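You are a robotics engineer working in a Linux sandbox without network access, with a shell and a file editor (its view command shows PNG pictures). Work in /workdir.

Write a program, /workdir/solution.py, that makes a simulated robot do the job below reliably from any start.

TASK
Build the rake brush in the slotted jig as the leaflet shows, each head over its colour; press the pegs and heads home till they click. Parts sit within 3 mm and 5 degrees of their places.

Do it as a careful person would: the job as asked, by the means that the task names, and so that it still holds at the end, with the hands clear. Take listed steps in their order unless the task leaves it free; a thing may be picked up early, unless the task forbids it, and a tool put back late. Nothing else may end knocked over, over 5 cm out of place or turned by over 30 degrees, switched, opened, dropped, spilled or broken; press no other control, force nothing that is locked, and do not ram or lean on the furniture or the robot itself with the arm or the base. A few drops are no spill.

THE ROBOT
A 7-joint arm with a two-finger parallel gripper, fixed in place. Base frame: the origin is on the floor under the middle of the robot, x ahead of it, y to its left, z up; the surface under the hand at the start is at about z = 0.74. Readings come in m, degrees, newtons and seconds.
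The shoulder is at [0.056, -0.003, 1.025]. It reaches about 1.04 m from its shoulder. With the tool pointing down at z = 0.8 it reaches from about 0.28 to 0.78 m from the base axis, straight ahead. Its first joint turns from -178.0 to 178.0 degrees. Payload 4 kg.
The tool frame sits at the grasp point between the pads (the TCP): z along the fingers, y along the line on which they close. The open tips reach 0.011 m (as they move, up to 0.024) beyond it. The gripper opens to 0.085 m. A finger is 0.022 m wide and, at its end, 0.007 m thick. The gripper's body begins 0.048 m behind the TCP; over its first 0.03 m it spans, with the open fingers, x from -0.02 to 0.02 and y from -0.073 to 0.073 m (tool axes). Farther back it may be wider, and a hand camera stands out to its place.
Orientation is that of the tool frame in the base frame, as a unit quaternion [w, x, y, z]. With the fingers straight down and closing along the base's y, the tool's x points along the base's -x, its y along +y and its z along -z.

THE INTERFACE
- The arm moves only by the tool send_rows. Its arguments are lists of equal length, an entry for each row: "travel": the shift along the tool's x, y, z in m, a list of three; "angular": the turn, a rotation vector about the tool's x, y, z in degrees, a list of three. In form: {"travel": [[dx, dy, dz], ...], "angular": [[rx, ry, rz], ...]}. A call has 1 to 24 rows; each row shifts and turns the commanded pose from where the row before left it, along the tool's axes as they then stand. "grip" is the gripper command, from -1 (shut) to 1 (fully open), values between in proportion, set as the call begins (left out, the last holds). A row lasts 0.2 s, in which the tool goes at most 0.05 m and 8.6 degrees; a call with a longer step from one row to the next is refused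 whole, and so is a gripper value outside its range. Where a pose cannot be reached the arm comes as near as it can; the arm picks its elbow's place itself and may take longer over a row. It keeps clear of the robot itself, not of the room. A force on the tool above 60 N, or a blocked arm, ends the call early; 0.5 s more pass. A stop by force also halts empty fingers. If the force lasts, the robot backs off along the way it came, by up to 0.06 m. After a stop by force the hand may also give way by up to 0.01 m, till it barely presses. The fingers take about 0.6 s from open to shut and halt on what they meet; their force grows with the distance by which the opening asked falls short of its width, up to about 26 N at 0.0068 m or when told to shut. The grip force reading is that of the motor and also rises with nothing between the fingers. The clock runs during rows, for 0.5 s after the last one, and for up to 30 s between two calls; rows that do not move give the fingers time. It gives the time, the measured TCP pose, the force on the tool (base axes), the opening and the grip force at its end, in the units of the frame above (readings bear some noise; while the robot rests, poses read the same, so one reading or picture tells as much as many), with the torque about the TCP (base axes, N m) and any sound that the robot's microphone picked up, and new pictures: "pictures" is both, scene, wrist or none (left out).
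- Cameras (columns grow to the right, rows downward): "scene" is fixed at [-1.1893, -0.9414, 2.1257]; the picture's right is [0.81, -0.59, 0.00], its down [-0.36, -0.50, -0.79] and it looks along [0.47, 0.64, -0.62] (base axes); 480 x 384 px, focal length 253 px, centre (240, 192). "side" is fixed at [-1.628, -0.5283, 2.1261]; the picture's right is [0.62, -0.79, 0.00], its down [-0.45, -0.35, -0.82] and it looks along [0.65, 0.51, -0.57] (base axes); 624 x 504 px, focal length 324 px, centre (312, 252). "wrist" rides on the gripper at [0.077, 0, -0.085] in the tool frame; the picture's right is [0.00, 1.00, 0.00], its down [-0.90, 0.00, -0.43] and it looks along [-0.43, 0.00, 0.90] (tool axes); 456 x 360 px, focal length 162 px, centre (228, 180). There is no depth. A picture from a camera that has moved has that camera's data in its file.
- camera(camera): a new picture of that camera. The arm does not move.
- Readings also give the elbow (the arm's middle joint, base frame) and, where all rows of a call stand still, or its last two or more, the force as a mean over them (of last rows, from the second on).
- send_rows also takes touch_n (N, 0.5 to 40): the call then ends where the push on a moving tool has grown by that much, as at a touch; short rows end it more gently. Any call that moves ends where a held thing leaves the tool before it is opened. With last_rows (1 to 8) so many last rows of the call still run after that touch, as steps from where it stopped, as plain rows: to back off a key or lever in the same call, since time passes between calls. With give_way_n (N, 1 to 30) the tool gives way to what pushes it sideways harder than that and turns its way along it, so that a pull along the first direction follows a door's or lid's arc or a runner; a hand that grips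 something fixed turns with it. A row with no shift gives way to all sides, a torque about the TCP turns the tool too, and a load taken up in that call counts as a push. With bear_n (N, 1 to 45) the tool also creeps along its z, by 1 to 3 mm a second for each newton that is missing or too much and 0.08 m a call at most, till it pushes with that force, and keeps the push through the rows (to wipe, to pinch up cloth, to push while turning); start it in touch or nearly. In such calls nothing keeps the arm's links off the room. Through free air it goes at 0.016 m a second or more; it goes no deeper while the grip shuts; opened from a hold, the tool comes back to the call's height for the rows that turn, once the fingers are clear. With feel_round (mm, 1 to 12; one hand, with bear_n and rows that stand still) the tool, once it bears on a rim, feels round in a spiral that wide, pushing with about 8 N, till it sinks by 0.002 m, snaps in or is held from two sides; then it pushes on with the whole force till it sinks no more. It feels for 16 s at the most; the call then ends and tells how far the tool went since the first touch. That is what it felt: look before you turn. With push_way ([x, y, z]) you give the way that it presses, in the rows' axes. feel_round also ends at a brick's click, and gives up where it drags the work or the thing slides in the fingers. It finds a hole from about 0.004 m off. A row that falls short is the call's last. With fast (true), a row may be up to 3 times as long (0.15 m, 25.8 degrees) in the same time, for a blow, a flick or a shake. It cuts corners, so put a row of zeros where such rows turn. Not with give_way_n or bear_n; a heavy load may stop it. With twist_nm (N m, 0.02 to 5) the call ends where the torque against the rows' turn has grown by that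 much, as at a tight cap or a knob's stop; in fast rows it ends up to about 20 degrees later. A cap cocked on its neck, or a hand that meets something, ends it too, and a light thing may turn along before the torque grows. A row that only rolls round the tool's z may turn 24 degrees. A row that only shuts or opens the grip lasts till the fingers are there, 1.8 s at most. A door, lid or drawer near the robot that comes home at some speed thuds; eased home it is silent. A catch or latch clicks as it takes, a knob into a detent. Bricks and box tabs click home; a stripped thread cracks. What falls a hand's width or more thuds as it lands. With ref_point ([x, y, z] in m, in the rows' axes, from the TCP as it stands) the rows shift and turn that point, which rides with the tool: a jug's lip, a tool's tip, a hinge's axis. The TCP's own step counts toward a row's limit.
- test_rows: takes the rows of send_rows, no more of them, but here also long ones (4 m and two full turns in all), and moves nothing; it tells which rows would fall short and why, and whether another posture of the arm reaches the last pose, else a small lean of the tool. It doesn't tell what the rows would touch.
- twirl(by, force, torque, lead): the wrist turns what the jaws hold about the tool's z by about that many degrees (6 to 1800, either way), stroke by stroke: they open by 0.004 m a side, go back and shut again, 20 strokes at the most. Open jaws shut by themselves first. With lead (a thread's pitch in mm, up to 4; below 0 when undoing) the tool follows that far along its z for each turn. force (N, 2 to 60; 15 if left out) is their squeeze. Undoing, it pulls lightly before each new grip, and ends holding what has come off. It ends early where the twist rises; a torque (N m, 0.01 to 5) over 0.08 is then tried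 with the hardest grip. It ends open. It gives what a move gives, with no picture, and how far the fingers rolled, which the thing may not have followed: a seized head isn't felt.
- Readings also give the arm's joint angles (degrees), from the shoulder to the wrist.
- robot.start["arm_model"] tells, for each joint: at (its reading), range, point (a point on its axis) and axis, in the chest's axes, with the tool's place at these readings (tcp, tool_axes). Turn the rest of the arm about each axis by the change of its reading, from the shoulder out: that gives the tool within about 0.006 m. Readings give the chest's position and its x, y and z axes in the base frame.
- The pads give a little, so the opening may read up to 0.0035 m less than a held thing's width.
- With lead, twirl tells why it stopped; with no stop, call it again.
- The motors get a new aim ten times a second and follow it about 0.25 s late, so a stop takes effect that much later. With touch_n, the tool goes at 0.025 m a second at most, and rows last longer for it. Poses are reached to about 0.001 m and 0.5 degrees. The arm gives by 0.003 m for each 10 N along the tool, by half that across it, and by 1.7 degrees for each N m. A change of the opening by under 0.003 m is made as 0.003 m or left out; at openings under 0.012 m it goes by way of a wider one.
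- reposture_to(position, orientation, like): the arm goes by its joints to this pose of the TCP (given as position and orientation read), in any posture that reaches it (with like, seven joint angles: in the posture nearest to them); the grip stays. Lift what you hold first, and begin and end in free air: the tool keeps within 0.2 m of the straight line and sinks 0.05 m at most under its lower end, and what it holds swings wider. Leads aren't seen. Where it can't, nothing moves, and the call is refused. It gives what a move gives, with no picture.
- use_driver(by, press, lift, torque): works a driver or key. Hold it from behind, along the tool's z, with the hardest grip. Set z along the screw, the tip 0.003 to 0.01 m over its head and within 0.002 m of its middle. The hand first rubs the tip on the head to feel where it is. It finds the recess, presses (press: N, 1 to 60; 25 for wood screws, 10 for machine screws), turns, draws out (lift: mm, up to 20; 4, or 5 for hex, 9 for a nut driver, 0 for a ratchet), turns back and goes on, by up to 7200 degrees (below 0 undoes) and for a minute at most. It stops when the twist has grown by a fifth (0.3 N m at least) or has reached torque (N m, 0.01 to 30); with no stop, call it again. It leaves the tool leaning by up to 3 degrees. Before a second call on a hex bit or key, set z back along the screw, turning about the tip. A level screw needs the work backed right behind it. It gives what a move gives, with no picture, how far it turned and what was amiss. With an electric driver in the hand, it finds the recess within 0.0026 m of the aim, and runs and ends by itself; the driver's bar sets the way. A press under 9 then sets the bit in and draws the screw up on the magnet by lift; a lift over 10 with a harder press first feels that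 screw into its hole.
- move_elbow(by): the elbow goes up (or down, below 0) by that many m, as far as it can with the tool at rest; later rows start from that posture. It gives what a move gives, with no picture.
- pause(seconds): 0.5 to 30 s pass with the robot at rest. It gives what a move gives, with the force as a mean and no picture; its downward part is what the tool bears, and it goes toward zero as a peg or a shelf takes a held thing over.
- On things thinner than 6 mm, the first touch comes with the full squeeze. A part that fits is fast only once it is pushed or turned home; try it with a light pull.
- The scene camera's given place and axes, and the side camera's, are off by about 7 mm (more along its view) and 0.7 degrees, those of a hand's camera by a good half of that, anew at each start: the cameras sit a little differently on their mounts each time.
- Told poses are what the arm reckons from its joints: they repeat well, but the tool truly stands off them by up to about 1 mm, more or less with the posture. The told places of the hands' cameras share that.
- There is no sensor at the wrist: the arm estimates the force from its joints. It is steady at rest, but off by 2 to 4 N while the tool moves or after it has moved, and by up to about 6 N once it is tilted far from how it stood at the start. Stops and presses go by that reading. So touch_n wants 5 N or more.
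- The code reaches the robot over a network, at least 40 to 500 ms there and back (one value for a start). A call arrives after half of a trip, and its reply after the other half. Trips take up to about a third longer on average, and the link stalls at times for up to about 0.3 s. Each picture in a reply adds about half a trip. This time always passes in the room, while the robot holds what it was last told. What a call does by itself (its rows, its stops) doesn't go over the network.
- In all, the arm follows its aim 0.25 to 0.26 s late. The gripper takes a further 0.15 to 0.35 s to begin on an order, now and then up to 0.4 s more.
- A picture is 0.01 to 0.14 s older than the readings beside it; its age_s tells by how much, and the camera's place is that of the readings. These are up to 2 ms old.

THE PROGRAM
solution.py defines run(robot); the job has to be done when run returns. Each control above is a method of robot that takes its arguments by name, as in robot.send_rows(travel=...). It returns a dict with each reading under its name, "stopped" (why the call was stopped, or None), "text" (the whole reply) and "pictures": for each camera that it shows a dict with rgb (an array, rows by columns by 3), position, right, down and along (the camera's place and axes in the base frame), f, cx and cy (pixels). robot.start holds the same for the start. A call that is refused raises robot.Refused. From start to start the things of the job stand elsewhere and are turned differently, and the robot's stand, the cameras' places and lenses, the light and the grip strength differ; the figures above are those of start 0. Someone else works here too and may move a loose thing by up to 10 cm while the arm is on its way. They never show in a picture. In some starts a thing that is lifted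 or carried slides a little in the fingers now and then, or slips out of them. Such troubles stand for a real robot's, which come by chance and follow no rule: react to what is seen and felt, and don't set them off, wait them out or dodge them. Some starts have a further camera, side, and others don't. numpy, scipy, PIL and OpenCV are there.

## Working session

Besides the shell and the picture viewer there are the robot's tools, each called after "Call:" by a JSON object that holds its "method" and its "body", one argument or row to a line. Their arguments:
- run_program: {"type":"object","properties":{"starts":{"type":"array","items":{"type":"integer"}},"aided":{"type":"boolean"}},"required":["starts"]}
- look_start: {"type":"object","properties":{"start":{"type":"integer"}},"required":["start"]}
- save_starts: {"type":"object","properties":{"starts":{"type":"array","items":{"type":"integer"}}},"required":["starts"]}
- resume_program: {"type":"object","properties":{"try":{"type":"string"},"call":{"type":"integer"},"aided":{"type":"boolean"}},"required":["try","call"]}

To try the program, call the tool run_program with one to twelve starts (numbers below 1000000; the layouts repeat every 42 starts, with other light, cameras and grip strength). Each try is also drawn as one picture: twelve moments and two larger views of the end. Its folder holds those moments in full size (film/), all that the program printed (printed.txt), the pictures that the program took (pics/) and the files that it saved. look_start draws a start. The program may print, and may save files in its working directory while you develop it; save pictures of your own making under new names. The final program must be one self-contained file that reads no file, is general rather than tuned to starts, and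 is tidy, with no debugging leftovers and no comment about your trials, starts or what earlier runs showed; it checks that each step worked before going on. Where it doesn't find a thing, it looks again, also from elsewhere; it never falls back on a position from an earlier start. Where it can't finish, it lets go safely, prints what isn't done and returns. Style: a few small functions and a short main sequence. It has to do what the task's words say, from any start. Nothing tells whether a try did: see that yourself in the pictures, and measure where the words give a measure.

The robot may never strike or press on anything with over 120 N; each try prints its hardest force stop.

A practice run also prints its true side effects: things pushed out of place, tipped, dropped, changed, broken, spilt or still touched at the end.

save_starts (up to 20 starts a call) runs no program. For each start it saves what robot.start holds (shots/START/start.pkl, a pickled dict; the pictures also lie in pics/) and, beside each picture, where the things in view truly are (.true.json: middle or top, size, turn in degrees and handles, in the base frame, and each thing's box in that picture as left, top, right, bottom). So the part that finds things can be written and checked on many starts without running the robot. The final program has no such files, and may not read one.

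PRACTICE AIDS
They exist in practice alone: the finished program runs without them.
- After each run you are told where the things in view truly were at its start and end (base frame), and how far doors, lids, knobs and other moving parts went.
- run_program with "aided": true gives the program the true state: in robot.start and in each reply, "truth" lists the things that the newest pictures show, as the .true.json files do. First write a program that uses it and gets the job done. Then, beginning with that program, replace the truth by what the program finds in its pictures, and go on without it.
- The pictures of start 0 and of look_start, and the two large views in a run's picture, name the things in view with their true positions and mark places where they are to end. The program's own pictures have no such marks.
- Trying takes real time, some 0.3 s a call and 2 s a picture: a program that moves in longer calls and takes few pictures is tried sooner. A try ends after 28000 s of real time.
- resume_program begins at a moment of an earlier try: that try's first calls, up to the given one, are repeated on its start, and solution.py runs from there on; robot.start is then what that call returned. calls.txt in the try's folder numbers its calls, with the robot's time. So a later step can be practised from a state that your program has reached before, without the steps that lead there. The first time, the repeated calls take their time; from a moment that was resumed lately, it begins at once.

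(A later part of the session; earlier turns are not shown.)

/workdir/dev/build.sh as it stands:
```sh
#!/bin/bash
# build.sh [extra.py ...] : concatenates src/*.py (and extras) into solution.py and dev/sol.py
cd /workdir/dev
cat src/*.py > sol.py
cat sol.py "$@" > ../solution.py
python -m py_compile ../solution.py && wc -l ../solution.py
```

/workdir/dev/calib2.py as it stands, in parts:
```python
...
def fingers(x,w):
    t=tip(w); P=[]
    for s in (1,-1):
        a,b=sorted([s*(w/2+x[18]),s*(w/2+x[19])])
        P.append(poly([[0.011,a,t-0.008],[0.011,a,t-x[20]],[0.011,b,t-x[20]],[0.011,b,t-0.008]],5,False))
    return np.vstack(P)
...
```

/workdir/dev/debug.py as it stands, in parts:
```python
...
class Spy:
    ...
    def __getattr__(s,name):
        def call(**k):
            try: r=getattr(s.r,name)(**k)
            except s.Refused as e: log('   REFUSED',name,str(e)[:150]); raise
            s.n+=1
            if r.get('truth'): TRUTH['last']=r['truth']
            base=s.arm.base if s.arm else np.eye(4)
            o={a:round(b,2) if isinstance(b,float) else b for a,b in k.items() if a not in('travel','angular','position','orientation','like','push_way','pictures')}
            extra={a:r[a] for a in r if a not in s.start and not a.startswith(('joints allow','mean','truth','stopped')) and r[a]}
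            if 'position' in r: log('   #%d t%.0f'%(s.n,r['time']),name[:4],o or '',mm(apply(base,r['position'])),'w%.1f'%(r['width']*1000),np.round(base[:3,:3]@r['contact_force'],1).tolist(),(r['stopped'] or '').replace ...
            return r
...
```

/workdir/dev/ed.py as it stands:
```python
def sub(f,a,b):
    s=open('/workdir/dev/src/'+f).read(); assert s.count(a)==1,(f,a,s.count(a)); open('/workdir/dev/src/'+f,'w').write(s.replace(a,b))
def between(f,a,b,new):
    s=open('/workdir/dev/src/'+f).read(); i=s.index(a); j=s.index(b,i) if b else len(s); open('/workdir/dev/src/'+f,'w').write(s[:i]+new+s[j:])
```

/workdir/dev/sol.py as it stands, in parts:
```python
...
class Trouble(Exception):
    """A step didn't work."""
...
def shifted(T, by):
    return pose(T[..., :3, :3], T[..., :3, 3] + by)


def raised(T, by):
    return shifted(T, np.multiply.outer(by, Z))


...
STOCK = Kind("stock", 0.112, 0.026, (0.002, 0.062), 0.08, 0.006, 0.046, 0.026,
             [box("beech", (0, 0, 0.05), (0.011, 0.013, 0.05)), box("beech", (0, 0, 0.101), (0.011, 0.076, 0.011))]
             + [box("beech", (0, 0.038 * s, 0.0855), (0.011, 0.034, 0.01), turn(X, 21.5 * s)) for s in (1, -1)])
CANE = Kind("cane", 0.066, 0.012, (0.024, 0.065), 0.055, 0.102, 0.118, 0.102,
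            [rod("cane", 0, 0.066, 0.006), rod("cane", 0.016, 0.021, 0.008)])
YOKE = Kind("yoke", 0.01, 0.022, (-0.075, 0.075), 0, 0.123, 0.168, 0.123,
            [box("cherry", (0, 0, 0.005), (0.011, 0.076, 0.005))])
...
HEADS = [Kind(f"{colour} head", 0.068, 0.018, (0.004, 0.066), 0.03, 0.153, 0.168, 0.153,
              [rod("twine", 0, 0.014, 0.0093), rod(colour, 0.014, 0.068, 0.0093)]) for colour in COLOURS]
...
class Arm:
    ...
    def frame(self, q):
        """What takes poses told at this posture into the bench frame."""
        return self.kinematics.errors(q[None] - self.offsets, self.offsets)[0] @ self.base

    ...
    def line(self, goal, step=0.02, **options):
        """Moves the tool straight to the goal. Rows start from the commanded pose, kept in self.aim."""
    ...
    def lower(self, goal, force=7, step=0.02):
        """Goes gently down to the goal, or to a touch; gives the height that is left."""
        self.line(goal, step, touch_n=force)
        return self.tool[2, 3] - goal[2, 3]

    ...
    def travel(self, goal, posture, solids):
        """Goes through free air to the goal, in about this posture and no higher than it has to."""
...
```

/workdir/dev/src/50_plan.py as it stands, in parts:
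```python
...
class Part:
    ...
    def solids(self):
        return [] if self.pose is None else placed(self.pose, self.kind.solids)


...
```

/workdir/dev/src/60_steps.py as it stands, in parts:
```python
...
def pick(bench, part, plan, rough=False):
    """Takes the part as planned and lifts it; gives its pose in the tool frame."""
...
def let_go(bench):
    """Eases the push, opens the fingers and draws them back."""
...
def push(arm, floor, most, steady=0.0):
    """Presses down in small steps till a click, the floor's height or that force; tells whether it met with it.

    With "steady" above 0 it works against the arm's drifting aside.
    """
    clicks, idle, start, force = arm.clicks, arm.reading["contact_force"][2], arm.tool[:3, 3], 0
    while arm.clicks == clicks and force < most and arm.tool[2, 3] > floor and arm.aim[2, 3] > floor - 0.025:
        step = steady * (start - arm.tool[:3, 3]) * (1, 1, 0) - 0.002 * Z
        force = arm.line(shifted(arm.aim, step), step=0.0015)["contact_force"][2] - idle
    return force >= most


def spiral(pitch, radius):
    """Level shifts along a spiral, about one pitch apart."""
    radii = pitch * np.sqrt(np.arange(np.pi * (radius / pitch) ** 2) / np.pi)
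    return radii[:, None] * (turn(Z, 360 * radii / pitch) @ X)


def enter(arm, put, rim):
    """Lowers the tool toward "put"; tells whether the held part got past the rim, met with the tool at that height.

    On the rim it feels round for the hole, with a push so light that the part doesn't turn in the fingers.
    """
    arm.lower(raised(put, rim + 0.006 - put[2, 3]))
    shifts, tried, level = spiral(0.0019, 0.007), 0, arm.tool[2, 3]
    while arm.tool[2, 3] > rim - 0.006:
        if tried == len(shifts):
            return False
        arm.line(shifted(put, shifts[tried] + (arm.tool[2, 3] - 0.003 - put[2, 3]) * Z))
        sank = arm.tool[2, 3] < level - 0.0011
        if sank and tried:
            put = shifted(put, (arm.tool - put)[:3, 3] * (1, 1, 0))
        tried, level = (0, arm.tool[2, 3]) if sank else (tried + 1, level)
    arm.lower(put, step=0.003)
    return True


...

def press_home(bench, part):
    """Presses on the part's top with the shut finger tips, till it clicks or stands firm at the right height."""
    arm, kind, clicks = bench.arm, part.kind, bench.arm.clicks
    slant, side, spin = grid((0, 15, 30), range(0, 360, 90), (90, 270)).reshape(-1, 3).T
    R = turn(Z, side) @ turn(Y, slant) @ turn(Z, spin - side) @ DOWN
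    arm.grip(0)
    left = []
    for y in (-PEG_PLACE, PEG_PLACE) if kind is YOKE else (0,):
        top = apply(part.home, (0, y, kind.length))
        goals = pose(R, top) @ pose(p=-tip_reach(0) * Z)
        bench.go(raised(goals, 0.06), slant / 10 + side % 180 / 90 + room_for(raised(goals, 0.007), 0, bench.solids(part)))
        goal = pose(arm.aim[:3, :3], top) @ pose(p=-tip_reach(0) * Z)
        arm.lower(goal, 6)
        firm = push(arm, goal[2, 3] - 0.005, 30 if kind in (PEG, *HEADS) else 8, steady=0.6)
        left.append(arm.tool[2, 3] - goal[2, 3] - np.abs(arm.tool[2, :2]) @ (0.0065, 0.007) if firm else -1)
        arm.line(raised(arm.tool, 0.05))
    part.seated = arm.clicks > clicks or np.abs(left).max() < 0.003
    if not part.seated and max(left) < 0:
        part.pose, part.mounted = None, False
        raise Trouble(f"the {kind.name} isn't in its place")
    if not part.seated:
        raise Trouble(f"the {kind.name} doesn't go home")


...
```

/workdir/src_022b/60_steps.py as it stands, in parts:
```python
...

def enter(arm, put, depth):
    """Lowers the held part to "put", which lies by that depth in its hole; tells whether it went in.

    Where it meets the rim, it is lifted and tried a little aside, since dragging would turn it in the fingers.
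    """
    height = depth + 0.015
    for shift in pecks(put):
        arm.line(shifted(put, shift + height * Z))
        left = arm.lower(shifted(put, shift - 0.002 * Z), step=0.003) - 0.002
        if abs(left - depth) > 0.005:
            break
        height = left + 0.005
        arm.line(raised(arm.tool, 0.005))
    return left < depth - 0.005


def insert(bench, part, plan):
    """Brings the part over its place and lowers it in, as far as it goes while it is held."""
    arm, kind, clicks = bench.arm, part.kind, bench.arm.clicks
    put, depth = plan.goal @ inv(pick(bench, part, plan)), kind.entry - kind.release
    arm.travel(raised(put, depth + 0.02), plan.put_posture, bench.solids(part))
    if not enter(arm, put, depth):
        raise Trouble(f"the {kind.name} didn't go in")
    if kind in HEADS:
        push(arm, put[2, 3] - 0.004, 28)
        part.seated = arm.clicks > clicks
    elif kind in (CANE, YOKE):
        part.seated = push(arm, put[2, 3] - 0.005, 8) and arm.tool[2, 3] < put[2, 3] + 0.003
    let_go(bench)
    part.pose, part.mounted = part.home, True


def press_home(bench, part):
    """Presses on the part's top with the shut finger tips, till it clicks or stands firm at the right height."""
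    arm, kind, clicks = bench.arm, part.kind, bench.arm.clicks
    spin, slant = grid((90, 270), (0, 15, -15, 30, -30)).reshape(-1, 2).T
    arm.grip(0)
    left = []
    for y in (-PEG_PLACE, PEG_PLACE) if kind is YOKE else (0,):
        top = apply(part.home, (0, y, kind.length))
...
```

View /workdir/runs/024_start13/film.png

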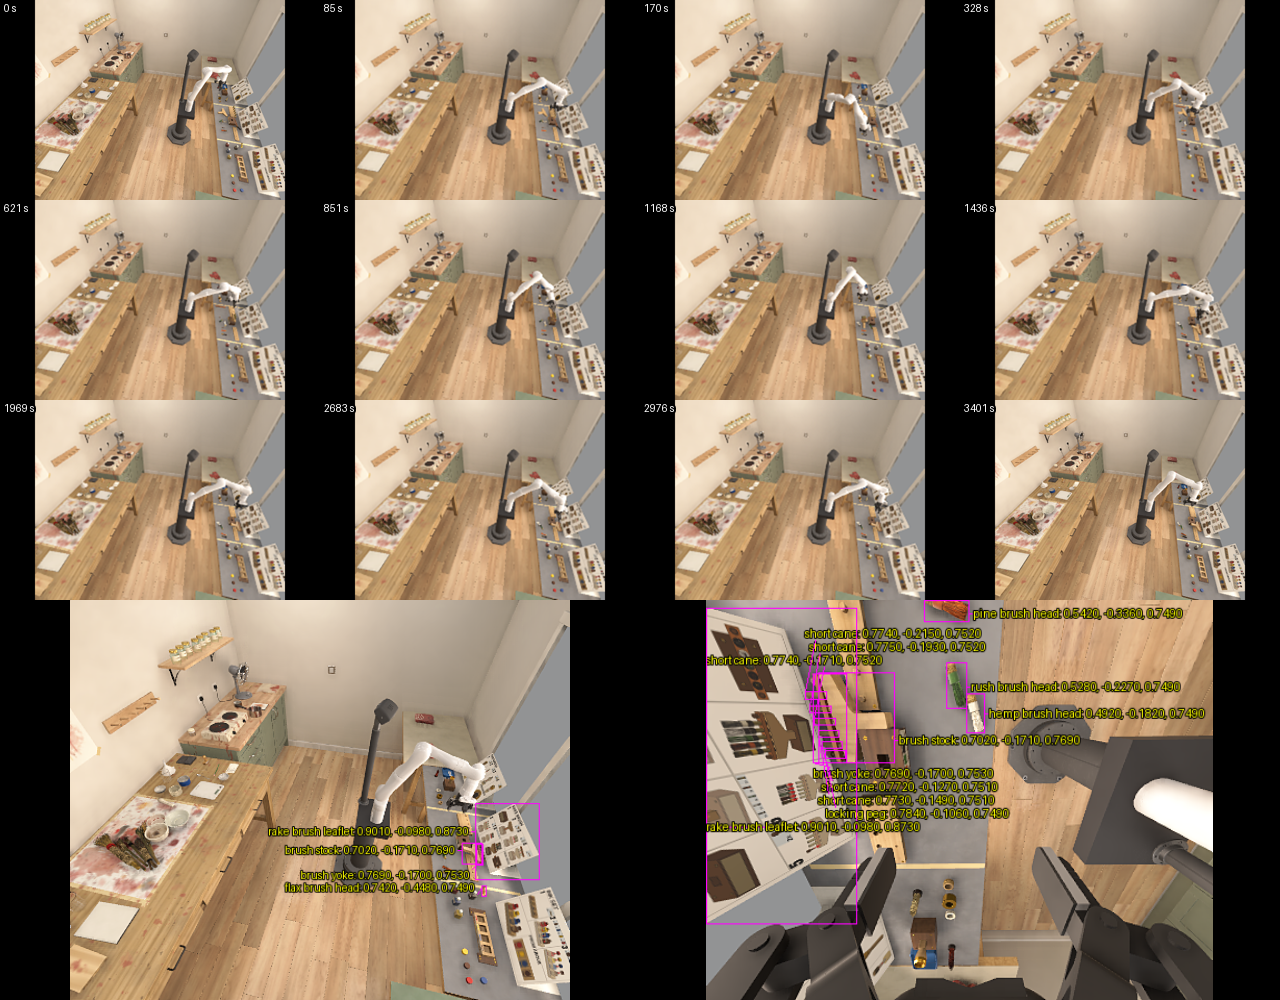

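```bash
cd /workdir; sed -n '534,566p;596,632p' runs/024_start13/log.txt | cut -c1-200
```

```text
   hover peg true-est [-0.6, -0.2, 0.1] tilt 0/0
   #419 t759 send {'touch_n': 7} [-10.2, -84.0, 185.7] w12.8 [-0.5, -1.9, 1.8]  
   #420 t760 send  [-10.3, -84.1, 182.9] w12.8 [-1.9, -2.2, 1.9]  
   #421 t761 send  [-10.1, -84.2, 179.6] w12.8 [-1.9, -1.2, 1.2]  
   #422 t762 send  [-10.6, -84.5, 176.9] w12.8 [-1.6, -1.4, 0.8]  
   #423 t763 send  [-10.7, -84.1, 173.6] w12.8 [-2.4, -1.7, -0.5]  
   #424 t764 send  [-10.5, -84.1, 170.9] w12.8 [-1.0, -2.2, 0.3]  
   #425 t765 send {'touch_n': 7} [-10.4, -85.5, 162.3] w12.8 [-1.5, -3.4, 4.5]  
  enter True calls 8 off [0.1, -1.3, 2.7]
   #426 t766 send  [-10.2, -85.6, 162.0] w12.8 [-1.8, -2.6, 5.6]  
   #427 t768 send  [-9.9, -85.6, 160.9] w12.8 [-2.2, -3.4, 8.0]  
   #428 t769 send  [-9.9, -85.7, 160.4] w12.8 [-3.0, -3.1, 9.0]  
   #429 t770 send  [-9.7, -85.5, 160.1] w12.8 [-3.6, -3.1, 10.8]  
   #430 t771 send  [-9.5, -85.6, 159.1] w12.8 [-3.7, -3.1, 12.6]  
   #431 t772 send  [-9.4, -85.6, 159.0] w12.8 [-3.6, -3.1, 12.7]  
   before release peg true-est [-0.6, -0.8, -0.2] tilt 1/1
   #432 t773 send  [-9.6, -85.3, 159.4] w12.8 [-1.9, -1.0, 0.7]  
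   #433 t774 send {'grip': -0.49} [-9.7, -85.4, 159.2] w22.4 [-1.6, -1.6, -0.5]  
   #434 t776 send  [-24.0, -109.6, 187.8] w22.4 [-0.8, -0.4, 0.5]  
   #435 t777 send  [-23.7, -110.3, 227.7] w22.4 [-0.9, -1.5, 1.7]  
  press peg
   #436 t779 send {'grip': -1.0} [-23.7, -110.3, 227.6] w0.0 [-0.7, -1.9, 1.9]  
   #437 t782 repo  [0.3, -66.8, 230.6] w0.0 [0.4, -0.7, -0.7]  
   #438 t785 send {'touch_n': 6} [-0.2, -67.4, 178.1] w0.0 [-0.9, -0.9, 1.8] stopped in row 3: TOUCH; the commanded pose now lies on the row's line, as far along as th 
   #439 t786 send  [-0.1, -67.0, 178.2] w0.0 [-0.8, -1.8, 4.0]  
   #440 t788 send  [0.4, -68.3, 177.5] w0.0 [-0.8, -2.1, 5.9]  
   #441 t789 send  [0.6, -68.4, 177.2] w0.0 [-0.4, -2.2, 8.4]  
   #442 t790 send  [0.3, -68.0, 177.2] w0.0 [-0.6, -2.9, 9.2]  
   #443 t791 send  [0.3, -67.9, 177.0] w0.0 [-0.5, -2.9, 11.6]  
   #444 t792 send  [0.6, -67.7, 176.8] w0.0 [-0.9, -3.0, 14.0]  
   #445 t794 send  [0.1, -67.7, 172.8] w0.0 [-0.5, -4.3, 12.0]  
   #446 t795 send  [-0.2, -67.5, 170.6] w0.0 [-0.2, -4.7, 12.8]  
   #447 t796 send  [-0.1, -67.6, 169.0] w0.0 [-0.1, -4.6, 13.1]  {'heard': 'snap'}
   #471 t838 repo  [-130.0, 57.9, 130.5] w12.8 [-1.6, -3.0, -0.3]  
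   #472 t841 repo  [-59.7, 82.9, 200.3] w12.8 [-1.3, -1.6, -0.2]  
   #473 t842 repo  [-9.7, 83.2, 199.6] w12.8 [-0.4, -2.0, -1.7]  
   #474 t843 send  [-9.8, 83.1, 200.1] w12.8 [-0.6, -1.8, -1.5]  
   hover peg true-est [-0.3, 0.8, -0.1] tilt 2/0
   #475 t845 send {'touch_n': 7} [-10.6, 82.9, 186.1] w12.8 [0.6, -1.4, -1.5]  
   #476 t846 send  [-10.2, 82.9, 182.9] w12.8 [1.2, -1.0, -1.8]  
   #477 t847 send  [-10.2, 82.9, 179.8] w12.8 [0.1, -2.2, -0.7]  
   #478 t848 send  [-10.1, 83.1, 176.7] w12.8 [0.8, -2.1, -0.5]  
   #479 t848 send  [-10.0, 83.1, 173.4] w12.8 [0.5, -2.7, -0.8]  
   #480 t850 send {'touch_n': 7} [-9.9, 84.2, 163.3] w12.8 [-1.0, -1.8, 4.7]  
  enter True calls 7 off [0.1, 1.1, 3.3]
   #481 t852 send  [-9.5, 84.5, 162.4] w12.8 [-1.2, -2.1, 6.7]  
   #482 t853 send  [-9.6, 84.4, 161.9] w12.8 [-0.6, -2.2, 8.1]  
   #483 t854 send  [-9.7, 84.6, 161.0] w12.8 [-1.2, -2.4, 10.0]  
   #484 t855 send  [-9.5, 84.6, 160.2] w12.8 [-1.9, -2.7, 11.6]  
   #485 t856 send  [-9.0, 84.6, 156.7] w12.8 [-1.4, -2.7, 9.7]  
   #486 t857 send  [-8.9, 84.6, 154.8] w12.8 [-1.5, -2.5, 10.1]  
!! mount the peg missed its place
   #487 t859 send  [-8.7, 84.6, 215.0] w12.8 [0.9, -2.9, -3.8]  
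   #488 t862 repo  [-79.2, 59.0, 139.3] w12.8 [1.1, -0.6, 3.4]  
   #489 t864 repo  [-137.8, 35.0, 82.6] w0.0 [-4.8, -11.1, -8.3] the force on the tool passed its limit at 62 N (the readings are from after the stop); the {'stops so far': '1, the hardest at 62 N'}
   #490 t865 send  [-129.5, 42.3, 124.6] w0.0 [-0.7, -0.9, -0.1]  {'stops so far': '1, the hardest at 62 N'}
   #491 t867 send {'grip': 1.0} [-129.6, 42.4, 124.4] w84.8 [-0.6, -1.0, 0.1]  {'stops so far': '1, the hardest at 62 N'}
   #492 t871 repo  [-140.0, 118.3, 136.3] w84.8 [-0.2, -0.7, 0.3]  {'stops so far': '1, the hardest at 62 N'}
   #493 t874 repo  [-151.1, 193.8, 147.7] w84.8 [-0.0, -3.0, 0.9]  {'stops so far': '1, the hardest at 62 N'}
   #494 t878 repo  [-162.1, 269.3, 159.6] w84.8 [0.5, -1.3, 0.1]  {'stops so far': '1, the hardest at 62 N'}
   #495 t878 send  [-162.1, 269.2, 159.2] w84.8 [0.8, -1.4, -0.0]  {'stops so far': '1, the hardest at 62 N'}
   #496 t882 repo  [-162.6, 89.7, 159.3] w84.8 [0.8, -2.0, 1.3]  {'stops so far': '1, the hardest at 62 N'}
   #497 t883 send  [-162.5, 90.0, 159.3] w84.8 [0.6, -2.0, 1.1]  {'stops so far': '1, the hardest at 62 N'}
   #498 t886 repo  [-162.5, -90.5, 158.5] w84.8 [-0.5, -1.2, -0.2]  {'stops so far': '1, the hardest at 62 N'}
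   #499 t887 send  [-162.6, -90.2, 158.8] w84.8 [-0.5, -1.2, -0.4]  {'stops so far': '1, the hardest at 62 N'}
   #500 t890 repo  [-163.0, -270.8, 158.3] w84.8 [-0.3, -2.7, -0.8]  {'stops so far': '1, the hardest at 62 N'}
   #501 t891 send  [-162.8, -270.6, 158.8] w84.8 [0.1, -2.5, -0.4]  {'stops so far': '1, the hardest at 62 N'}
   #502 t895 repo  [7.7, -270.4, 158.4] w84.8 [-0.8, -2.1, 1.1]  {'stops so far': '1, the hardest at 62 N'}
   #503 t896 send  [7.5, -270.5, 158.7] w84.8 [-0.8, -2.2, 1.0]  {'stops so far': '1, the hardest at 62 N'}
   #504 t899 repo  [-10.0, -89.8, 224.4] w84.8 [-0.5, -2.1, 0.8]  {'stops so far': '1, the hardest at 62 N'}
```

```bash
cd /workdir/dev; cat > /tmp/e5.py <<'EOF'
exec(open('/workdir/dev/ed.py').read())
sub('60_steps.py','''or that force; tells whether it met with it.''','''or that force; tells whether something resists.''')
sub('60_steps.py','''    return force >= most
''','''    return arm.tool[2, 3] - arm.aim[2, 3] > 0.002
''')
between('60_steps.py','def enter(','def press_home','''def enter(arm, put, depth):
    """Lowers the tool toward "put", where the held part is by that depth in its hole; tells whether it went in.

    On the rim it feels round for the hole, with a push so light that the part doesn't turn in the fingers.
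    """
    def aim_at(shift):
        arm.line(shifted(put, shift + (arm.tool[2, 3] - 0.003 - put[2, 3]) * Z))

    arm.lower(raised(put, depth + 0.006))
    shifts, tried, level = spiral(0.0019, 0.007), 0, arm.tool[2, 3]
    while arm.tool[2, 3] > put[2, 3] + 0.68 * depth:
        if tried == len(shifts):
            aim_at(shifts[0])
            return False
        aim_at(shifts[tried])
        sank = arm.tool[2, 3] < level - 0.0011
        if sank and tried:
            put = shifted(put, (arm.tool - put)[:3, 3] * (1, 1, 0))
        tried, level = (0, arm.tool[2, 3]) if sank else (tried + 1, level)
    arm.lower(put, step=0.003)
    return True


def insert(bench, part, plan):
    """Brings the part over its place and lowers it in, as far as it goes while it is held."""
    arm, kind, clicks = bench.arm, part.kind, bench.arm.clicks
    put, depth = plan.goal @ inv(pick(bench, part, plan)), kind.entry - kind.release
    arm.travel(raised(put, depth + 0.02), plan.put_posture, bench.solids(part))
    entered = enter(arm, put, depth)
    resists = kind is STOCK or push(arm, put[2, 3] - 0.004, 28 if kind in HEADS else 8)
    left = arm.tool[2, 3] - put[2, 3]
    if arm.clicks == clicks and not (resists and left < 0.55 * depth):
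        raise Trouble(f"the {kind.name} didn't go in")
    let_go(bench)
    part.pose, part.mounted = part.home, True
    part.seated = arm.clicks > clicks or kind in (CANE, YOKE) and left < 0.003


''')
sub('60_steps.py','''    entered = enter(arm, put, depth)
''','''    enter(arm, put, depth)
''')
sub('60_steps.py','''in its hole; tells whether it went in.''','''in its hole.''')
sub('60_steps.py','''            aim_at(shifts[0])
            return False
''','''            return aim_at(shifts[0])
''')
sub('60_steps.py','''    arm.lower(put, step=0.003)
    return True
''','''    arm.lower(put, step=0.003)
''')
EOF
python /tmp/e5.py; ./build.sh debug.py; cd ..; grep -n "calib\|!!\|enter\|snap\|pop\|thud\|hover\|before rel" runs/024_start18/log.txt | cut -c1-150 | head -80
```

```text
1482 ../solution.py
40:calib 0.9 [-0.   -0.25 -0.12 -0.09  0.06  0.01  0.03] [670.0, -48.9, 740.0] yaw 0.16 [-1.7, -0.0, -6.3] 0.4s
99:!! pick the fingers missed the flax head
160:   hover flax head true-est [0.4, -0.4, 0.8] tilt 90/90
163:   before release flax head true-est [0.6, -0.6, 1.6] tilt 90/90
186:!! pick a part slipped out of the fingers
251:   hover stock true-est [-0.6, -0.8, 0.8] tilt 0/0
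258:  enter True calls 7 off [0.6, 0.1, -0.5]
260:   before release stock true-est [-0.5, -1.2, 0.5] tilt 0/0
298:   hover cane true-est [-0.4, -1.0, -0.2] tilt 0/0
305:  enter True calls 7 off [0.4, -0.1, -0.2]
311:   before release cane true-est [0.0, -0.5, -0.0] tilt 0/0
338:   hover cane true-est [-1.8, -1.7, 0.2] tilt 0/0
345:  enter True calls 7 off [-0.3, -0.1, 0.2]
351:   before release cane true-est [-0.1, -1.4, 0.1] tilt 0/1
378:   hover cane true-est [0.4, -1.1, 0.2] tilt 0/0
385:  enter True calls 7 off [-0.3, 0.0, 0.2]
390:   before release cane true-est [0.4, -1.6, -0.1] tilt 0/0
417:   hover cane true-est [0.1, -1.3, -0.1] tilt 0/0
424:  enter True calls 7 off [-0.2, 0.2, 0.0]
429:   before release cane true-est [0.3, -2.2, -0.2] tilt 0/0
455:   hover cane true-est [0.4, -0.7, -0.4] tilt 0/0
462:  enter True calls 7 off [-0.1, 0.2, -0.1]
467:   before release cane true-est [-0.6, -0.8, -0.6] tilt 0/0
508:   hover heather head true-est [-0.2, -1.2, 6.2] tilt 80/90
511:   before release heather head true-est [-0.3, -0.7, 6.1] tilt 80/90
539:   hover yoke true-est [0.1, -0.8, -0.2] tilt 0/0
546:  enter True calls 7 off [-0.3, -0.0, 0.1]
551:   before release yoke true-est [0.4, -1.1, 0.1] tilt 0/0
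592:   hover peg true-est [4.9, -2.7, 0.1] tilt 90/90
595:   before release peg true-est [4.4, -1.6, 0.3] tilt 90/90
625:   hover peg true-est [-1.5, -2.1, -0.3] tilt 1/0
632:  enter True calls 7 off [0.1, -1.5, 2.8]
639:   before release peg true-est [-0.7, -1.7, -0.3] tilt 0/1
657:   #491 t830 send  [-0.4, -67.6, 165.6] w0.0 [0.1, -5.9, 14.9]  {'heard': 'snap'}
691:   hover peg true-est [0.6, -1.9, 1.9] tilt 90/90
694:   before release peg true-est [0.7, -1.9, 1.4] tilt 90/90
720:   hover peg true-est [0.2, -1.0, -0.7] tilt 1/0
727:  enter True calls 7 off [0.2, 2.0, 2.7]
733:   before release peg true-est [0.3, -1.2, -0.7] tilt 1/1
750:   #565 t943 send  [-0.8, 67.1, 166.7] w0.0 [-1.3, 2.5, 12.9]  {'heard': 'snap'}
786:   hover hemp head true-est [-0.2, -0.1, 1.5] tilt 1/0
795:  enter True calls 9 off [0.7, -0.3, 4.2]
799:   #606 t1008 send  [-0.3, -26.7, 194.0] w17.9 [-0.4, -0.6, 13.1]  {'heard': 'snap'}
801:   before release hemp head true-est [0.2, -1.2, 0.3] tilt 1/1
836:   hover heather head true-est [0.6, -1.2, 1.0] tilt 1/0
864:  enter True calls 28 off [2.5, 0.4, 5.0]
867:   #665 t1081 send  [1.9, -3.8, 185.7] w17.6 [-0.2, -2.4, 11.5]  {'heard': 'snap'}
869:   before release heather head true-est [0.0, -1.4, 0.4] tilt 1/1
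905:   hover rush head true-est [-0.8, -0.7, -0.7] tilt 0/0
917:  enter True calls 12 off [1.6, 1.7, 5.9]
920:   #709 t1145 send  [0.9, 14.8, 197.3] w17.9 [-0.4, -1.3, 12.3]  {'heard': 'snap'}
922:   before release rush head true-est [0.2, -0.7, -0.7] tilt 1/1
960:   hover pine head true-est [0.4, -0.2, 0.0] tilt 1/0
972:  enter True calls 12 off [0.2, -1.0, 5.5]
975:   #755 t1212 send  [-0.1, 35.7, 190.5] w17.9 [-1.2, -0.2, 10.6]  {'heard': 'snap'}
977:   before release pine head true-est [0.2, 0.1, -0.1] tilt 0/1
1013:   hover flax head true-est [-0.1, -1.3, 0.4] tilt 1/0
1022:  enter True calls 9 off [-0.1, 0.9, 4.2]
1026:   #797 t1276 send  [-0.7, 62.7, 187.8] w17.6 [-0.3, 1.3, 12.5]  {'heard': 'snap'}
1028:   before release flax head true-est [0.0, -0.9, 0.4] tilt 1/1
```

```bash
cd /workdir; sed -n '836,869p;905,918p' runs/024_start18/log.txt | cut -c1-110; sed -n '72,100p;165,187p' runs/024_start18/log.txt | cut -c1-170 | grep -v "repo"
```

```text
   hover heather head true-est [0.6, -1.2, 1.0] tilt 1/0
   #636 t1057 send {'touch_n': 7} [-1.5, -4.4, 206.9] w17.9 [-0.9, 0.2, 2.5]  
   #637 t1058 send  [-1.5, -4.4, 203.8] w17.9 [0.6, -0.5, 2.6]  
   #638 t1058 send  [-1.3, -4.5, 201.0] w17.9 [0.7, -0.8, 3.3]  
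   #639 t1059 send  [-1.0, -4.8, 200.5] w17.9 [1.2, -1.6, 5.3]  
   #640 t1060 send  [-1.5, -4.9, 200.2] w17.9 [1.0, -1.1, 5.9]  
   #641 t1061 send  [-0.2, -6.3, 200.1] w17.9 [0.8, 0.7, 5.6]  
   #642 t1062 send  [1.2, -4.6, 200.2] w17.9 [-0.9, 0.4, 6.0]  
   #643 t1062 send  [0.7, -2.9, 200.1] w17.9 [0.7, -0.3, 5.8]  
   #644 t1063 send  [-0.8, -2.0, 200.3] w17.9 [0.7, -0.4, 6.4]  
   #645 t1064 send  [-2.5, -3.2, 200.2] w17.9 [0.9, -0.5, 6.3]  
   #646 t1065 send  [-3.5, -4.3, 200.2] w17.9 [1.2, 0.2, 5.4]  
   #647 t1066 send  [-2.8, -6.3, 200.2] w17.9 [0.9, -0.0, 6.1]  
   #648 t1066 send  [-1.4, -7.6, 200.3] w17.9 [0.1, 0.1, 6.5]  
   #649 t1067 send  [0.0, -7.6, 200.0] w17.9 [1.0, -0.6, 6.0]  
   #650 t1068 send  [1.7, -6.7, 200.0] w17.9 [0.4, -0.6, 6.3]  
   #651 t1069 send  [2.9, -5.7, 199.9] w17.9 [1.0, -1.2, 5.4]  
   #652 t1070 send  [3.0, -4.2, 199.8] w17.9 [1.1, -1.3, 5.9]  
   #653 t1070 send  [3.1, -4.5, 199.8] w17.9 [1.1, -1.3, 6.0]  
   #654 t1071 send  [2.0, -5.2, 199.8] w17.9 [1.5, -0.6, 5.8]  
   #655 t1072 send  [3.3, -6.1, 199.8] w17.6 [1.1, -0.1, 5.2]  
   #656 t1073 send  [4.4, -5.6, 199.3] w17.6 [-0.3, -0.2, 4.8]  
   #657 t1074 send  [3.9, -3.8, 199.2] w17.6 [-0.5, -1.8, 5.2]  
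   #658 t1074 send  [2.5, -2.4, 197.2] w17.6 [-0.1, -0.3, 3.4]  
   #659 t1075 send  [2.6, -2.5, 195.8] w17.6 [-0.5, 0.1, 5.4]  
   #660 t1076 send  [2.8, -2.7, 195.4] w17.6 [-0.4, -0.3, 5.8]  
   #661 t1077 send  [1.5, -3.4, 195.2] w17.6 [0.7, 0.1, 6.8]  
   #662 t1078 send {'touch_n': 7} [1.6, -3.7, 191.2] w17.6 [-0.6, -1.4, 9.8]  
  enter True calls 28 off [2.5, 0.4, 5.0]
   #663 t1079 send  [2.1, -3.6, 190.5] w17.6 [-1.3, -1.8, 12.2]  
   #664 t1080 send  [2.5, -3.8, 189.9] w17.6 [-1.7, -1.5, 14.0]  
   #665 t1081 send  [1.9, -3.8, 185.7] w17.6 [-0.2, -2.4, 11.5]  {'heard': 'snap'}
   #666 t1082 send  [2.1, -3.8, 185.7] w17.6 [-0.2, -2.5, 11.3]  
   before release heather head true-est [0.0, -1.4, 0.4] tilt 1/1
   hover rush head true-est [-0.8, -0.7, -0.7] tilt 0/0
   #696 t1133 send {'touch_n': 7} [-1.0, 13.1, 217.5] w17.9 [1.1, -0.7, 1.4]  
   #697 t1134 send  [-1.2, 13.0, 214.5] w17.9 [-0.0, -0.5, 1.4]  
   #698 t1135 send  [-1.1, 12.9, 211.6] w17.9 [0.6, -0.4, 1.6]  
   #699 t1136 send  [-1.1, 12.7, 209.3] w17.9 [-1.3, -0.6, 2.4]  
   #700 t1136 send  [-1.0, 13.1, 208.0] w17.9 [-0.6, -1.2, 4.5]  
   #701 t1137 send  [-0.7, 13.0, 207.5] w17.9 [-0.8, -0.1, 5.5]  
   #702 t1138 send  [-1.4, 13.0, 207.1] w17.9 [-0.7, -1.1, 6.2]  
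   #703 t1139 send  [-0.1, 12.1, 206.9] w17.9 [-0.6, -0.8, 6.4]  
   #704 t1140 send  [1.1, 12.8, 207.2] w17.9 [-0.4, -0.8, 6.1]  
   #705 t1140 send  [0.3, 15.0, 205.1] w17.9 [-0.6, -0.4, 4.2]  
   #706 t1142 send {'touch_n': 7} [0.7, 14.8, 202.7] w17.9 [-0.5, 0.4, 10.1]  
  enter True calls 12 off [1.6, 1.7, 5.9]
   #707 t1143 send  [0.9, 14.7, 201.9] w17.9 [-0.4, 0.8, 12.3]  
   #48 t118 send {'grip': 1.0} [-104.8, 67.9, 298.9] w85.1 [-0.5, 0.4, 1.8]  
   #49 t119 send  [-105.2, 67.8, 328.0] w85.1 [0.2, -0.5, 2.3]  
   #50 t120 send {'grip': 1.0} [-105.2, 67.8, 328.0] w85.1 [0.1, -0.7, 2.3]  
   #51 t121 send  [-105.7, 67.2, 356.7] w85.1 [0.9, 0.3, 2.4]  
   #52 t122 send {'grip': 1.0} [-105.7, 67.3, 356.2] w85.1 [0.5, 0.2, 2.3]  
   #53 t123 send  [-105.8, 67.0, 385.8] w85.1 [0.8, 0.4, 2.6]  
   #54 t124 send {'grip': 1.0} [-105.8, 67.1, 385.3] w85.1 [0.5, 0.4, 2.7]  
   #58 t134 send  [2.0, 31.6, 90.7] w85.1 [-0.2, 0.2, 1.1]  
   #62 t144 send  [37.2, -71.2, 84.0] w85.1 [-0.1, -0.3, 1.7]  
    fit flax head 0.61 [63.0, -0.0, 9.0]
  located flax head [63.0, -0.0, 9.0] true-est [0.5, -0.2, -0.3] tilt 90/90 2.3s
== make room for flax head
  plan_parking True 2.1s
  pick cost 2.1 w18/29 [69.0, 22.0, 32.0] z [-0.04 -0.13 -0.99] goal [-154.0, -240.0, 10.0] put z [-0.13 -0.   -0.99]
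   #63 t148 send {'grip': -0.32} [37.2, -71.2, 83.9] w28.8 [-0.0, -0.2, 1.8]  
   #67 t155 send {'touch_n': 7} [66.9, 21.6, 27.8] w28.8 [-0.4, -1.4, 2.1]  
   #68 t156 send {'grip': -1.0} [66.9, 21.6, 28.8] w0.0 [-0.1, -0.6, 1.6]  
   #69 t157 send {'grip': -0.32} [66.9, 21.6, 28.8] w28.8 [-0.0, -0.6, 1.3]  
!! pick the fingers missed the flax head
   #70 t158 send  [66.6, 21.6, 58.9] w28.8 [-0.5, -0.1, 0.3]  
   #107 t240 send {'grip': -0.37} [-122.7, -240.1, 26.3] w27.2 [0.7, -0.3, 0.9]  
   #108 t242 send  [-117.9, -239.4, 66.1] w27.2 [0.4, 0.6, 1.1]  
   #109 t242 send  [-117.6, -240.2, 106.4] w27.2 [1.5, -1.2, 0.7]  
   #110 t244 send  [-117.6, -240.6, 136.4] w27.2 [-0.1, 0.1, 0.5]  
   #111 t245 send {'grip': 1.0} [-117.5, -240.3, 136.5] w85.1 [0.4, 0.4, 0.3]  
== mount stock
   #113 t249 send  [-139.3, 76.8, 90.1] w84.8 [-0.5, -0.2, 0.0]  
   #116 t255 send  [-85.1, 110.3, 101.4] w84.8 [0.9, 1.1, 0.4]  
    fit stock 0.94 [-123.0, 147.0, 11.0]
  located stock [-123.0, 147.0, 11.0] true-est [-0.1, -0.7, 0.0] tilt 90/90 2.0s
  pick cost 3.9 w26/52 [-123.0, 147.0, 28.0] z [-0.5   0.06 -0.87] goal [0.0, 0.0, 26.0] put z [ 0.87 -0.   -0.5 ]
   #117 t257 send {'grip': 0.22} [-85.0, 110.3, 101.5] w52.1 [0.8, 1.4, 0.5]  
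   #121 t268 send {'touch_n': 7} [-124.5, 145.8, 25.3] w52.1 [1.4, 0.1, -1.0]  
   #122 t269 send {'grip': -1.0} [-124.4, 145.9, 25.8] w26.0 [1.2, 0.3, -0.3]  
   #123 t270 send  [-124.0, 145.5, 60.9] w0.0 [0.5, 0.3, -2.2] stopped in row 2: the held thing left the tool; the commanded pose is now the measured one 
!! pick a part slipped out of the fingers
   #124 t272 send  [-123.2, 144.6, 91.2] w0.0 [-0.9, -0.5, 0.1]  
```

```bash
cd /workdir/dev; cat > /tmp/e6.py <<'EOF'
exec(open('/workdir/dev/ed.py').read())
sub('60_steps.py','''        tried, level = (0, arm.tool[2, 3]) if sank else (tried + 1, level)
''','''        if sank or not tried:
            level = arm.tool[2, 3]
        tried = 0 if sank else tried + 1
''')
s=open('debug.py').read()
s=s.replace("base=s.arm.base if s.arm else np.eye(4)","base=s.arm.frame(np.radians(r['joint angles'])) if s.arm and 'joint angles' in r else np.eye(4)")
s=s.replace("'truth','stopped'","'truth','stop'")
open('debug.py','w').write(s)
EOF
python /tmp/e6.py; ./build.sh debug.py
```

```text
1484 ../solution.py
```

Call:
{"method": "run_program", "body": {
  "starts": [13,15,12,19,20,21],
  "aided": true
}}

```text
start 13: the program ran to its end; ended at 1334 s after 757 calls; force stops 0; side effects: none; picture: runs/025_start13/film.png
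truly, at the start (base frame, m): brush stock middle [0.557, 0.04, 0.751], turned -73.0 degrees; brush yoke middle [0.733, -0.1, 0.745], turned 96.0 degrees; short cane middle [0.737, 0.172, 0.778], turned -90.0 degrees; short cane middle [0.737, 0.131, 0.778], turned -90.0 degrees; short cane middle [0.737, 0.09, 0.778], turned -90.0 degrees; short cane middle [0.737, 0.049, 0.778], turned -90.0 degrees; short cane middle [0.737, 0.008, 0.778], turned -90.0 degrees; flax brush head middle [0.742, -0.448, 0.749], turned 73.0 degrees; pine brush head middle [0.552, -0.276, 0.749], turned 4.0 degrees; rush brush head middle [0.529, -0.118, 0.749], turned 45.0 degrees; heather brush head middle [0.753, -0.193, 0.755], turned -7.0 degrees; hemp brush head middle [0.578, -0.124, 0.749], turned -171.0 degrees; locking peg middle [0.658, 0.012, 0.746], turned -101.0 degrees; locking peg middle [0.553, -0.227, 0.746], turned 3.0 degrees; twine bridle middle [0.56, 0.285, 0.749], turned -90.0 degrees; brass collar middle [0.56, 0.36, 0.751], turned -90.0 degrees
truly, at the end (base frame, m): brush stock middle [0.67, -0.1, 0.802], turned -90.0 degrees; brush yoke middle [0.67, -0.101, 0.868], turned 90.0 degrees; short cane middle [0.671, -0.056, 0.875], turned 176.0 degrees; short cane middle [0.67, -0.078, 0.875], turned 179.0 degrees; short cane middle [0.67, -0.1, 0.875], turned -180.0 degrees; short cane middle [0.671, -0.122, 0.875], turned -91.0 degrees; short cane middle [0.671, -0.145, 0.875], turned -90.0 degrees; flax brush head middle [0.67, -0.056, 0.928], turned -76.0 degrees; pine brush head middle [0.67, -0.078, 0.928], turned 88.0 degrees; rush brush head middle [0.67, -0.1, 0.928], turned 88.0 degrees; heather brush head middle [0.67, -0.122, 0.928], turned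 45.0 degrees; hemp brush head middle [0.67, -0.145, 0.928], turned 163.0 degrees; locking peg middle [0.67, -0.034, 0.866], turned 101.0 degrees; locking peg middle [0.67, -0.166, 0.865], turned -119.0 degrees; rake brush leaflet middle [0.894, -0.1, 0.873], turned -90.0 degrees
Trying again: the fingers missed the flax head.
The brush is built.
calls 757 t 1334 mounted 14 clicks 7 parked heat yoke peg hemp cpu 111

start 15: the program ran to its end; ended at 1176 s after 716 calls; force stops 0; side effects: none; picture: runs/025_start15/film.png
truly, at the start (base frame, m): brush stock middle [0.536, 0.082, 0.751], turned -102.0 degrees; brush yoke middle [0.545, -0.424, 0.745], turned 135.0 degrees; short cane middle [0.687, 0.122, 0.778], turned -90.0 degrees; short cane middle [0.687, 0.081, 0.778], turned -90.0 degrees; short cane middle [0.687, 0.04, 0.778], turned -90.0 degrees; short cane middle [0.687, -0.001, 0.778], turned -90.0 degrees; flax brush head middle [0.701, -0.126, 0.749], turned -27.0 degrees; pine brush head middle [0.713, -0.413, 0.749], turned 8.0 degrees; rush brush head middle [0.522, -0.087, 0.749], turned -19.0 degrees; heather brush head middle [0.529, -0.134, 0.749], turned -58.0 degrees; hemp brush head middle [0.459, -0.15, 0.749], turned 106.0 degrees; locking peg middle [0.617, -0.065, 0.746], turned -71.0 degrees; locking peg middle [0.714, -0.168, 0.746], turned -43.0 degrees; madder ink bottle middle [0.51, -0.54, 0.775], turned -95.0 degrees; rake brush leaflet middle [0.835, -0.081, 0.873], turned -91.0 degrees; walnut ink bottle middle [0.61, -0.555, 0.775], turned -86.0 degrees
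truly, at the end (base frame, m): brush stock middle [0.62, -0.15, 0.802], turned -90.0 degrees; brush yoke middle [0.62, -0.151, 0.868], turned 90.0 degrees; short cane middle [0.621, -0.106, 0.875], turned -82.0 degrees; short cane middle [0.62, -0.128, 0.875], turned -84.0 degrees; short cane middle [0.62, -0.15, 0.875], turned -84.0 degrees; short cane middle [0.62, -0.172, 0.875], turned -86.0 degrees; short cane middle [0.621, -0.194, 0.875], turned -89.0 degrees; flax brush head middle [0.62, -0.106, 0.928], turned -140.0 degrees; pine brush head middle [0.62, -0.128, 0.928], turned -152.0 degrees; rush brush head middle [0.62, -0.15, 0.928], turned 90.0 degrees; heather brush head middle [0.62, -0.173, 0.928], turned 89.0 degrees; hemp brush head middle [0.62, -0.195, 0.928], turned 92.0 degrees; locking peg middle [0.62, -0.084, 0.866], turned 102.0 degrees; locking peg middle [0.62, -0.216, 0.866], turned -85.0 degrees; rake brush leaflet middle [0.835, -0.081, 0.873], turned -91.0 degrees
Trying again: the fingers missed the peg.
The brush is built.
calls 716 t 1176 mounted 14 clicks 7 parked peg flax [peg 15 [-3.0, -0.0]] cpu 101

start 12: the program ran to its end; ended at 1179 s after 701 calls; force stops 0; side effects: none; picture: runs/025_start12/film.png
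truly, at the start (base frame, m): brush stock middle [0.563, 0.074, 0.751], turned -66.0 degrees; brush yoke middle [0.638, -0.288, 0.745], turned -84.0 degrees; short cane middle [0.737, 0.172, 0.778], turned -90.0 degrees; short cane middle [0.737, 0.131, 0.778], turned -90.0 degrees; short cane middle [0.737, 0.09, 0.778], turned -90.0 degrees; short cane middle [0.737, 0.049, 0.778], turned -90.0 degrees; short cane middle [0.737, 0.008, 0.778], turned -90.0 degrees; pine brush head middle [0.575, -0.305, 0.749], turned 49.0 degrees; rush brush head middle [0.522, -0.296, 0.749], turned 31.0 degrees; heather brush head middle [0.592, -0.095, 0.749], turned 160.0 degrees; hemp brush head middle [0.748, -0.365, 0.749], turned -108.0 degrees; locking peg middle [0.561, -0.199, 0.746], turned -57.0 degrees; locking peg middle [0.485, -0.14, 0.746], turned -100.0 degrees; twine bridle middle [0.56, 0.285, 0.749], turned -90.0 degrees; brass collar middle [0.56, 0.36, 0.751], turned -90.0 degrees; new tuft middle [0.66, 0.33, 0.777], turned -90.0 degrees
truly, at the end (base frame, m): brush stock middle [0.67, -0.1, 0.802], turned -90.0 degrees; brush yoke middle [0.67, -0.1, 0.868], turned -90.0 degrees; short cane middle [0.67, -0.056, 0.875], turned 180.0 degrees; short cane middle [0.67, -0.078, 0.875], turned -180.0 degrees; short cane middle [0.67, -0.1, 0.875], turned 180.0 degrees; short cane middle [0.67, -0.122, 0.875], turned -91.0 degrees; short cane middle [0.67, -0.144, 0.875], turned -91.0 degrees; flax brush head middle [0.67, -0.055, 0.928], turned 77.0 degrees; pine brush head middle [0.67, -0.078, 0.928], turned 89.0 degrees; rush brush head middle [0.67, -0.1, 0.928], turned 91.0 degrees; heather brush head middle [0.67, -0.122, 0.928], turned 103.0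 degrees; hemp brush head middle [0.67, -0.144, 0.928], turned 14.0 degrees; locking peg middle [0.67, -0.034, 0.866], turned 122.0 degrees; locking peg middle [0.67, -0.166, 0.866], turned -122.0 degrees; rake brush leaflet middle [0.892, -0.069, 0.873], turned -90.0 degrees
The brush is built.
calls 701 t 1178 mounted 14 clicks 7 parked heat flax hemp [rush 12 [1.0, -2.0]] [pine 11 [0.0, 0.0]] cpu 84

start 19: the program ran to its end; ended at 1331 s after 790 calls; force stops 0; side effects: none; picture: runs/025_start19/film.png
truly, at the start (base frame, m): brush stock middle [0.437, 0.211, 0.751], turned -39.0 degrees; brush yoke middle [0.721, -0.081, 0.745], turned -114.0 degrees; short cane middle [0.506, 0.395, 0.778], turned -45.0 degrees; short cane middle [0.535, 0.366, 0.778], turned -45.0 degrees; short cane middle [0.564, 0.337, 0.778], turned -45.0 degrees; short cane middle [0.593, 0.308, 0.778], turned -45.0 degrees; short cane middle [0.622, 0.279, 0.778], turned -45.0 degrees; flax brush head middle [0.596, -0.047, 0.749], turned -166.0 degrees; pine brush head middle [0.882, -0.101, 0.749], turned -93.0 degrees; rush brush head middle [0.701, 0.072, 0.749], turned -64.0 degrees; heather brush head middle [0.718, 0.233, 0.749], turned -22.0 degrees; hemp brush head middle [0.735, -0.038, 0.759], turned 19.0 degrees; locking peg middle [0.61, 0.524, 0.746], turned 23.0 degrees; locking peg middle [0.571, 0.076, 0.746], turned 30.0 degrees
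truly, at the end (base frame, m): brush stock middle [0.651, 0.156, 0.802], turned -45.0 degrees; brush yoke middle [0.652, 0.156, 0.868], turned -45.0 degrees; short cane middle [0.62, 0.187, 0.875], turned -44.0 degrees; short cane middle [0.636, 0.171, 0.875], turned -45.0 degrees; short cane middle [0.651, 0.156, 0.875], turned -44.0 degrees; short cane middle [0.667, 0.14, 0.875], turned -74.0 degrees; short cane middle [0.682, 0.125, 0.875], turned -43.0 degrees; flax brush head middle [0.62, 0.187, 0.928], turned 134.0 degrees; pine brush head middle [0.636, 0.171, 0.928], turned 30.0 degrees; rush brush head middle [0.651, 0.155, 0.928], turned 112.0 degrees; heather brush head middle [0.667, 0.14, 0.928], turned 133.0 degrees; hemp brush head middle [0.682, 0.125, 0.928], turned 149.0 degrees; locking peg middle [0.604, 0.202, 0.866], turned 148.0 degrees; locking peg middle [0.698, 0.109, 0.867], turned -141.0 degrees; rake brush leaflet middle [0.809, 0.314, 0.873], turned -45.0 degrees
Trying again: the peg doesn't go home.
Trying again: the arm was stopped: the held thing left the tool; the commanded pose is now the measured one.
The brush is built.
calls 790 t 1330 mounted 14 clicks 7 parked peg rush hemp [peg 18 [1.0, -4.0]] pine cpu 126

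start 20: the program ran to its end; ended at 1563 s after 585 calls; force stops 0; side effects: none; picture: runs/025_start20/film.png
truly, at the start (base frame, m): brush stock middle [0.461, 0.13, 0.751], turned -88.0 degrees; brush yoke middle [0.434, -0.134, 0.745], turned 72.0 degrees; short cane middle [0.637, 0.222, 0.778], turned -90.0 degrees; short cane middle [0.637, 0.181, 0.778], turned -90.0 degrees; short cane middle [0.637, 0.14, 0.778], turned -90.0 degrees; flax brush head middle [0.559, -0.338, 0.757], turned -140.0 degrees; pine brush head middle [0.64, -0.291, 0.755], turned -37.0 degrees; rush brush head middle [0.671, -0.326, 0.749], turned -94.0 degrees; heather brush head middle [0.447, -0.141, 0.758], turned 45.0 degrees; hemp brush head middle [0.406, -0.068, 0.749], turned 78.0 degrees; locking peg middle [0.558, 0.129, 0.746], turned 111.0 degrees; locking peg middle [0.61, 0.253, 0.746], turned -26.0 degrees; twine bridle middle [0.46, 0.335, 0.749], turned -90.0 degrees; brass collar middle [0.46, 0.41, 0.751], turned -90.0 degrees; new tuft middle [0.56, 0.38, 0.777], turned -90.0 degrees; clamp ring middle [0.46, 0.49, 0.744], turned -90.0 degrees
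truly, at the end (base frame, m): brush stock middle [0.57, -0.05, 0.802], turned -89.0 degrees; brush yoke middle [0.434, -0.134, 0.745], turned 72.0 degrees; short cane middle [0.637, 0.222, 0.778], turned -90.0 degrees; short cane middle [0.637, 0.181, 0.778], turned -90.0 degrees; short cane middle [0.66, -0.041, 0.747], turned -6.0 degrees; short cane middle [0.571, -0.072, 0.875], turned -90.0 degrees; short cane middle [0.571, -0.094, 0.875], turned -90.0 degrees; flax brush head middle [0.559, -0.338, 0.757], turned -140.0 degrees; pine brush head middle [0.64, -0.291, 0.755], turned -37.0 degrees; rush brush head middle [0.671, -0.326, 0.749], turned -94.0 degrees; heather brush head middle [0.447, -0.141, 0.758], turned 45.0 degrees; hemp brush head middle [0.406, -0.068, 0.749], turned 78.0 degrees; locking peg middle [0.451, 0.039, 0.747], turned 0.0 degrees; locking peg middle [0.61, 0.253, 0.746], turned -26.0 degrees; rake brush leaflet middle [0.769, -0.077, 0.873], turned -88.0 degrees
Trying again: the arm was stopped: the held thing left the tool; the commanded pose is now the measured one.
Trying again: the fingers can't get at the cane.
Trying again: the fingers can't get at the cane.
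Trying again: the fingers can't get at the cane.
Trying again: the fingers can't get at the cane.
Trying again: the fingers can't get at the cane.
Trying again: the fingers can't get at the cane.
Trying again: the fingers can't get at the cane.
Trying again: the fingers can't get at the cane.
Trying again: the fingers can't get at the cane.
Trying again: the fingers can't get at the cane.
Trying again: the fingers can't get at the cane.
Not in place: cane, cane, cane, yoke, peg, peg, hemp head, heather head, rush head, pine head, flax head.
calls 585 t 1563 mounted 3 clicks 0 parked peg SHOVE SHOVE cpu 497

start 21: the program ran to its end; ended at 1382 s after 838 calls; force stops 0; side effects: none; picture: runs/025_start21/film.png
truly, at the start (base frame, m): brush stock middle [0.572, 0.064, 0.751], turned -103.0 degrees; brush yoke middle [0.55, -0.325, 0.745], turned -8.0 degrees; short cane middle [0.737, 0.172, 0.778], turned -90.0 degrees; short cane middle [0.737, 0.131, 0.778], turned -90.0 degrees; short cane middle [0.737, 0.09, 0.778], turned -90.0 degrees; short cane middle [0.737, 0.049, 0.778], turned -90.0 degrees; flax brush head middle [0.678, -0.171, 0.749], turned 85.0 degrees; pine brush head middle [0.536, -0.158, 0.749], turned 1.0 degrees; rush brush head middle [0.55, -0.264, 0.749], turned 111.0 degrees; heather brush head middle [0.725, -0.429, 0.749], turned 89.0 degrees; hemp brush head middle [0.528, -0.089, 0.749], turned 65.0 degrees; locking peg middle [0.757, -0.189, 0.746], turned 15.0 degrees; madder ink bottle middle [0.56, -0.49, 0.775], turned -95.0 degrees; walnut ink bottle middle [0.66, -0.505, 0.775], turned -86.0 degrees; woad ink bottle middle [0.56, -0.565, 0.775], turned -84.0 degrees
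truly, at the end (base frame, m): brush stock middle [0.67, -0.1, 0.802], turned -90.0 degrees; brush yoke middle [0.67, -0.101, 0.868], turned 90.0 degrees; short cane middle [0.671, -0.056, 0.875], turned -180.0 degrees; short cane middle [0.671, -0.078, 0.875], turned 177.0 degrees; short cane middle [0.67, -0.1, 0.875], turned 178.0 degrees; short cane middle [0.671, -0.123, 0.875], turned -91.0 degrees; short cane middle [0.671, -0.145, 0.875], turned -100.0 degrees; flax brush head middle [0.67, -0.055, 0.928], turned 104.0 degrees; pine brush head middle [0.67, -0.078, 0.928], turned 86.0 degrees; rush brush head middle [0.67, -0.1, 0.928], turned 89.0 degrees; heather brush head middle [0.671, -0.123, 0.928], turned -7.0 degrees; hemp brush head middle [0.67, -0.145, 0.928], turned 92.0 degrees; locking peg middle [0.67, -0.034, 0.867], turned 62.0 degrees; locking peg middle [0.67, -0.166, 0.866], turned -89.0 degrees; rake brush leaflet middle [0.892, -0.054, 0.873], turned -90.0 degrees
Trying again: the fingers missed the peg.
Trying again: the arm was stopped: the held thing left the tool; the commanded pose is now the measured one.
The brush is built.
calls 838 t 1382 mounted 14 clicks 7 parked peg peg flax SHOVE peg heat cpu 177
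```

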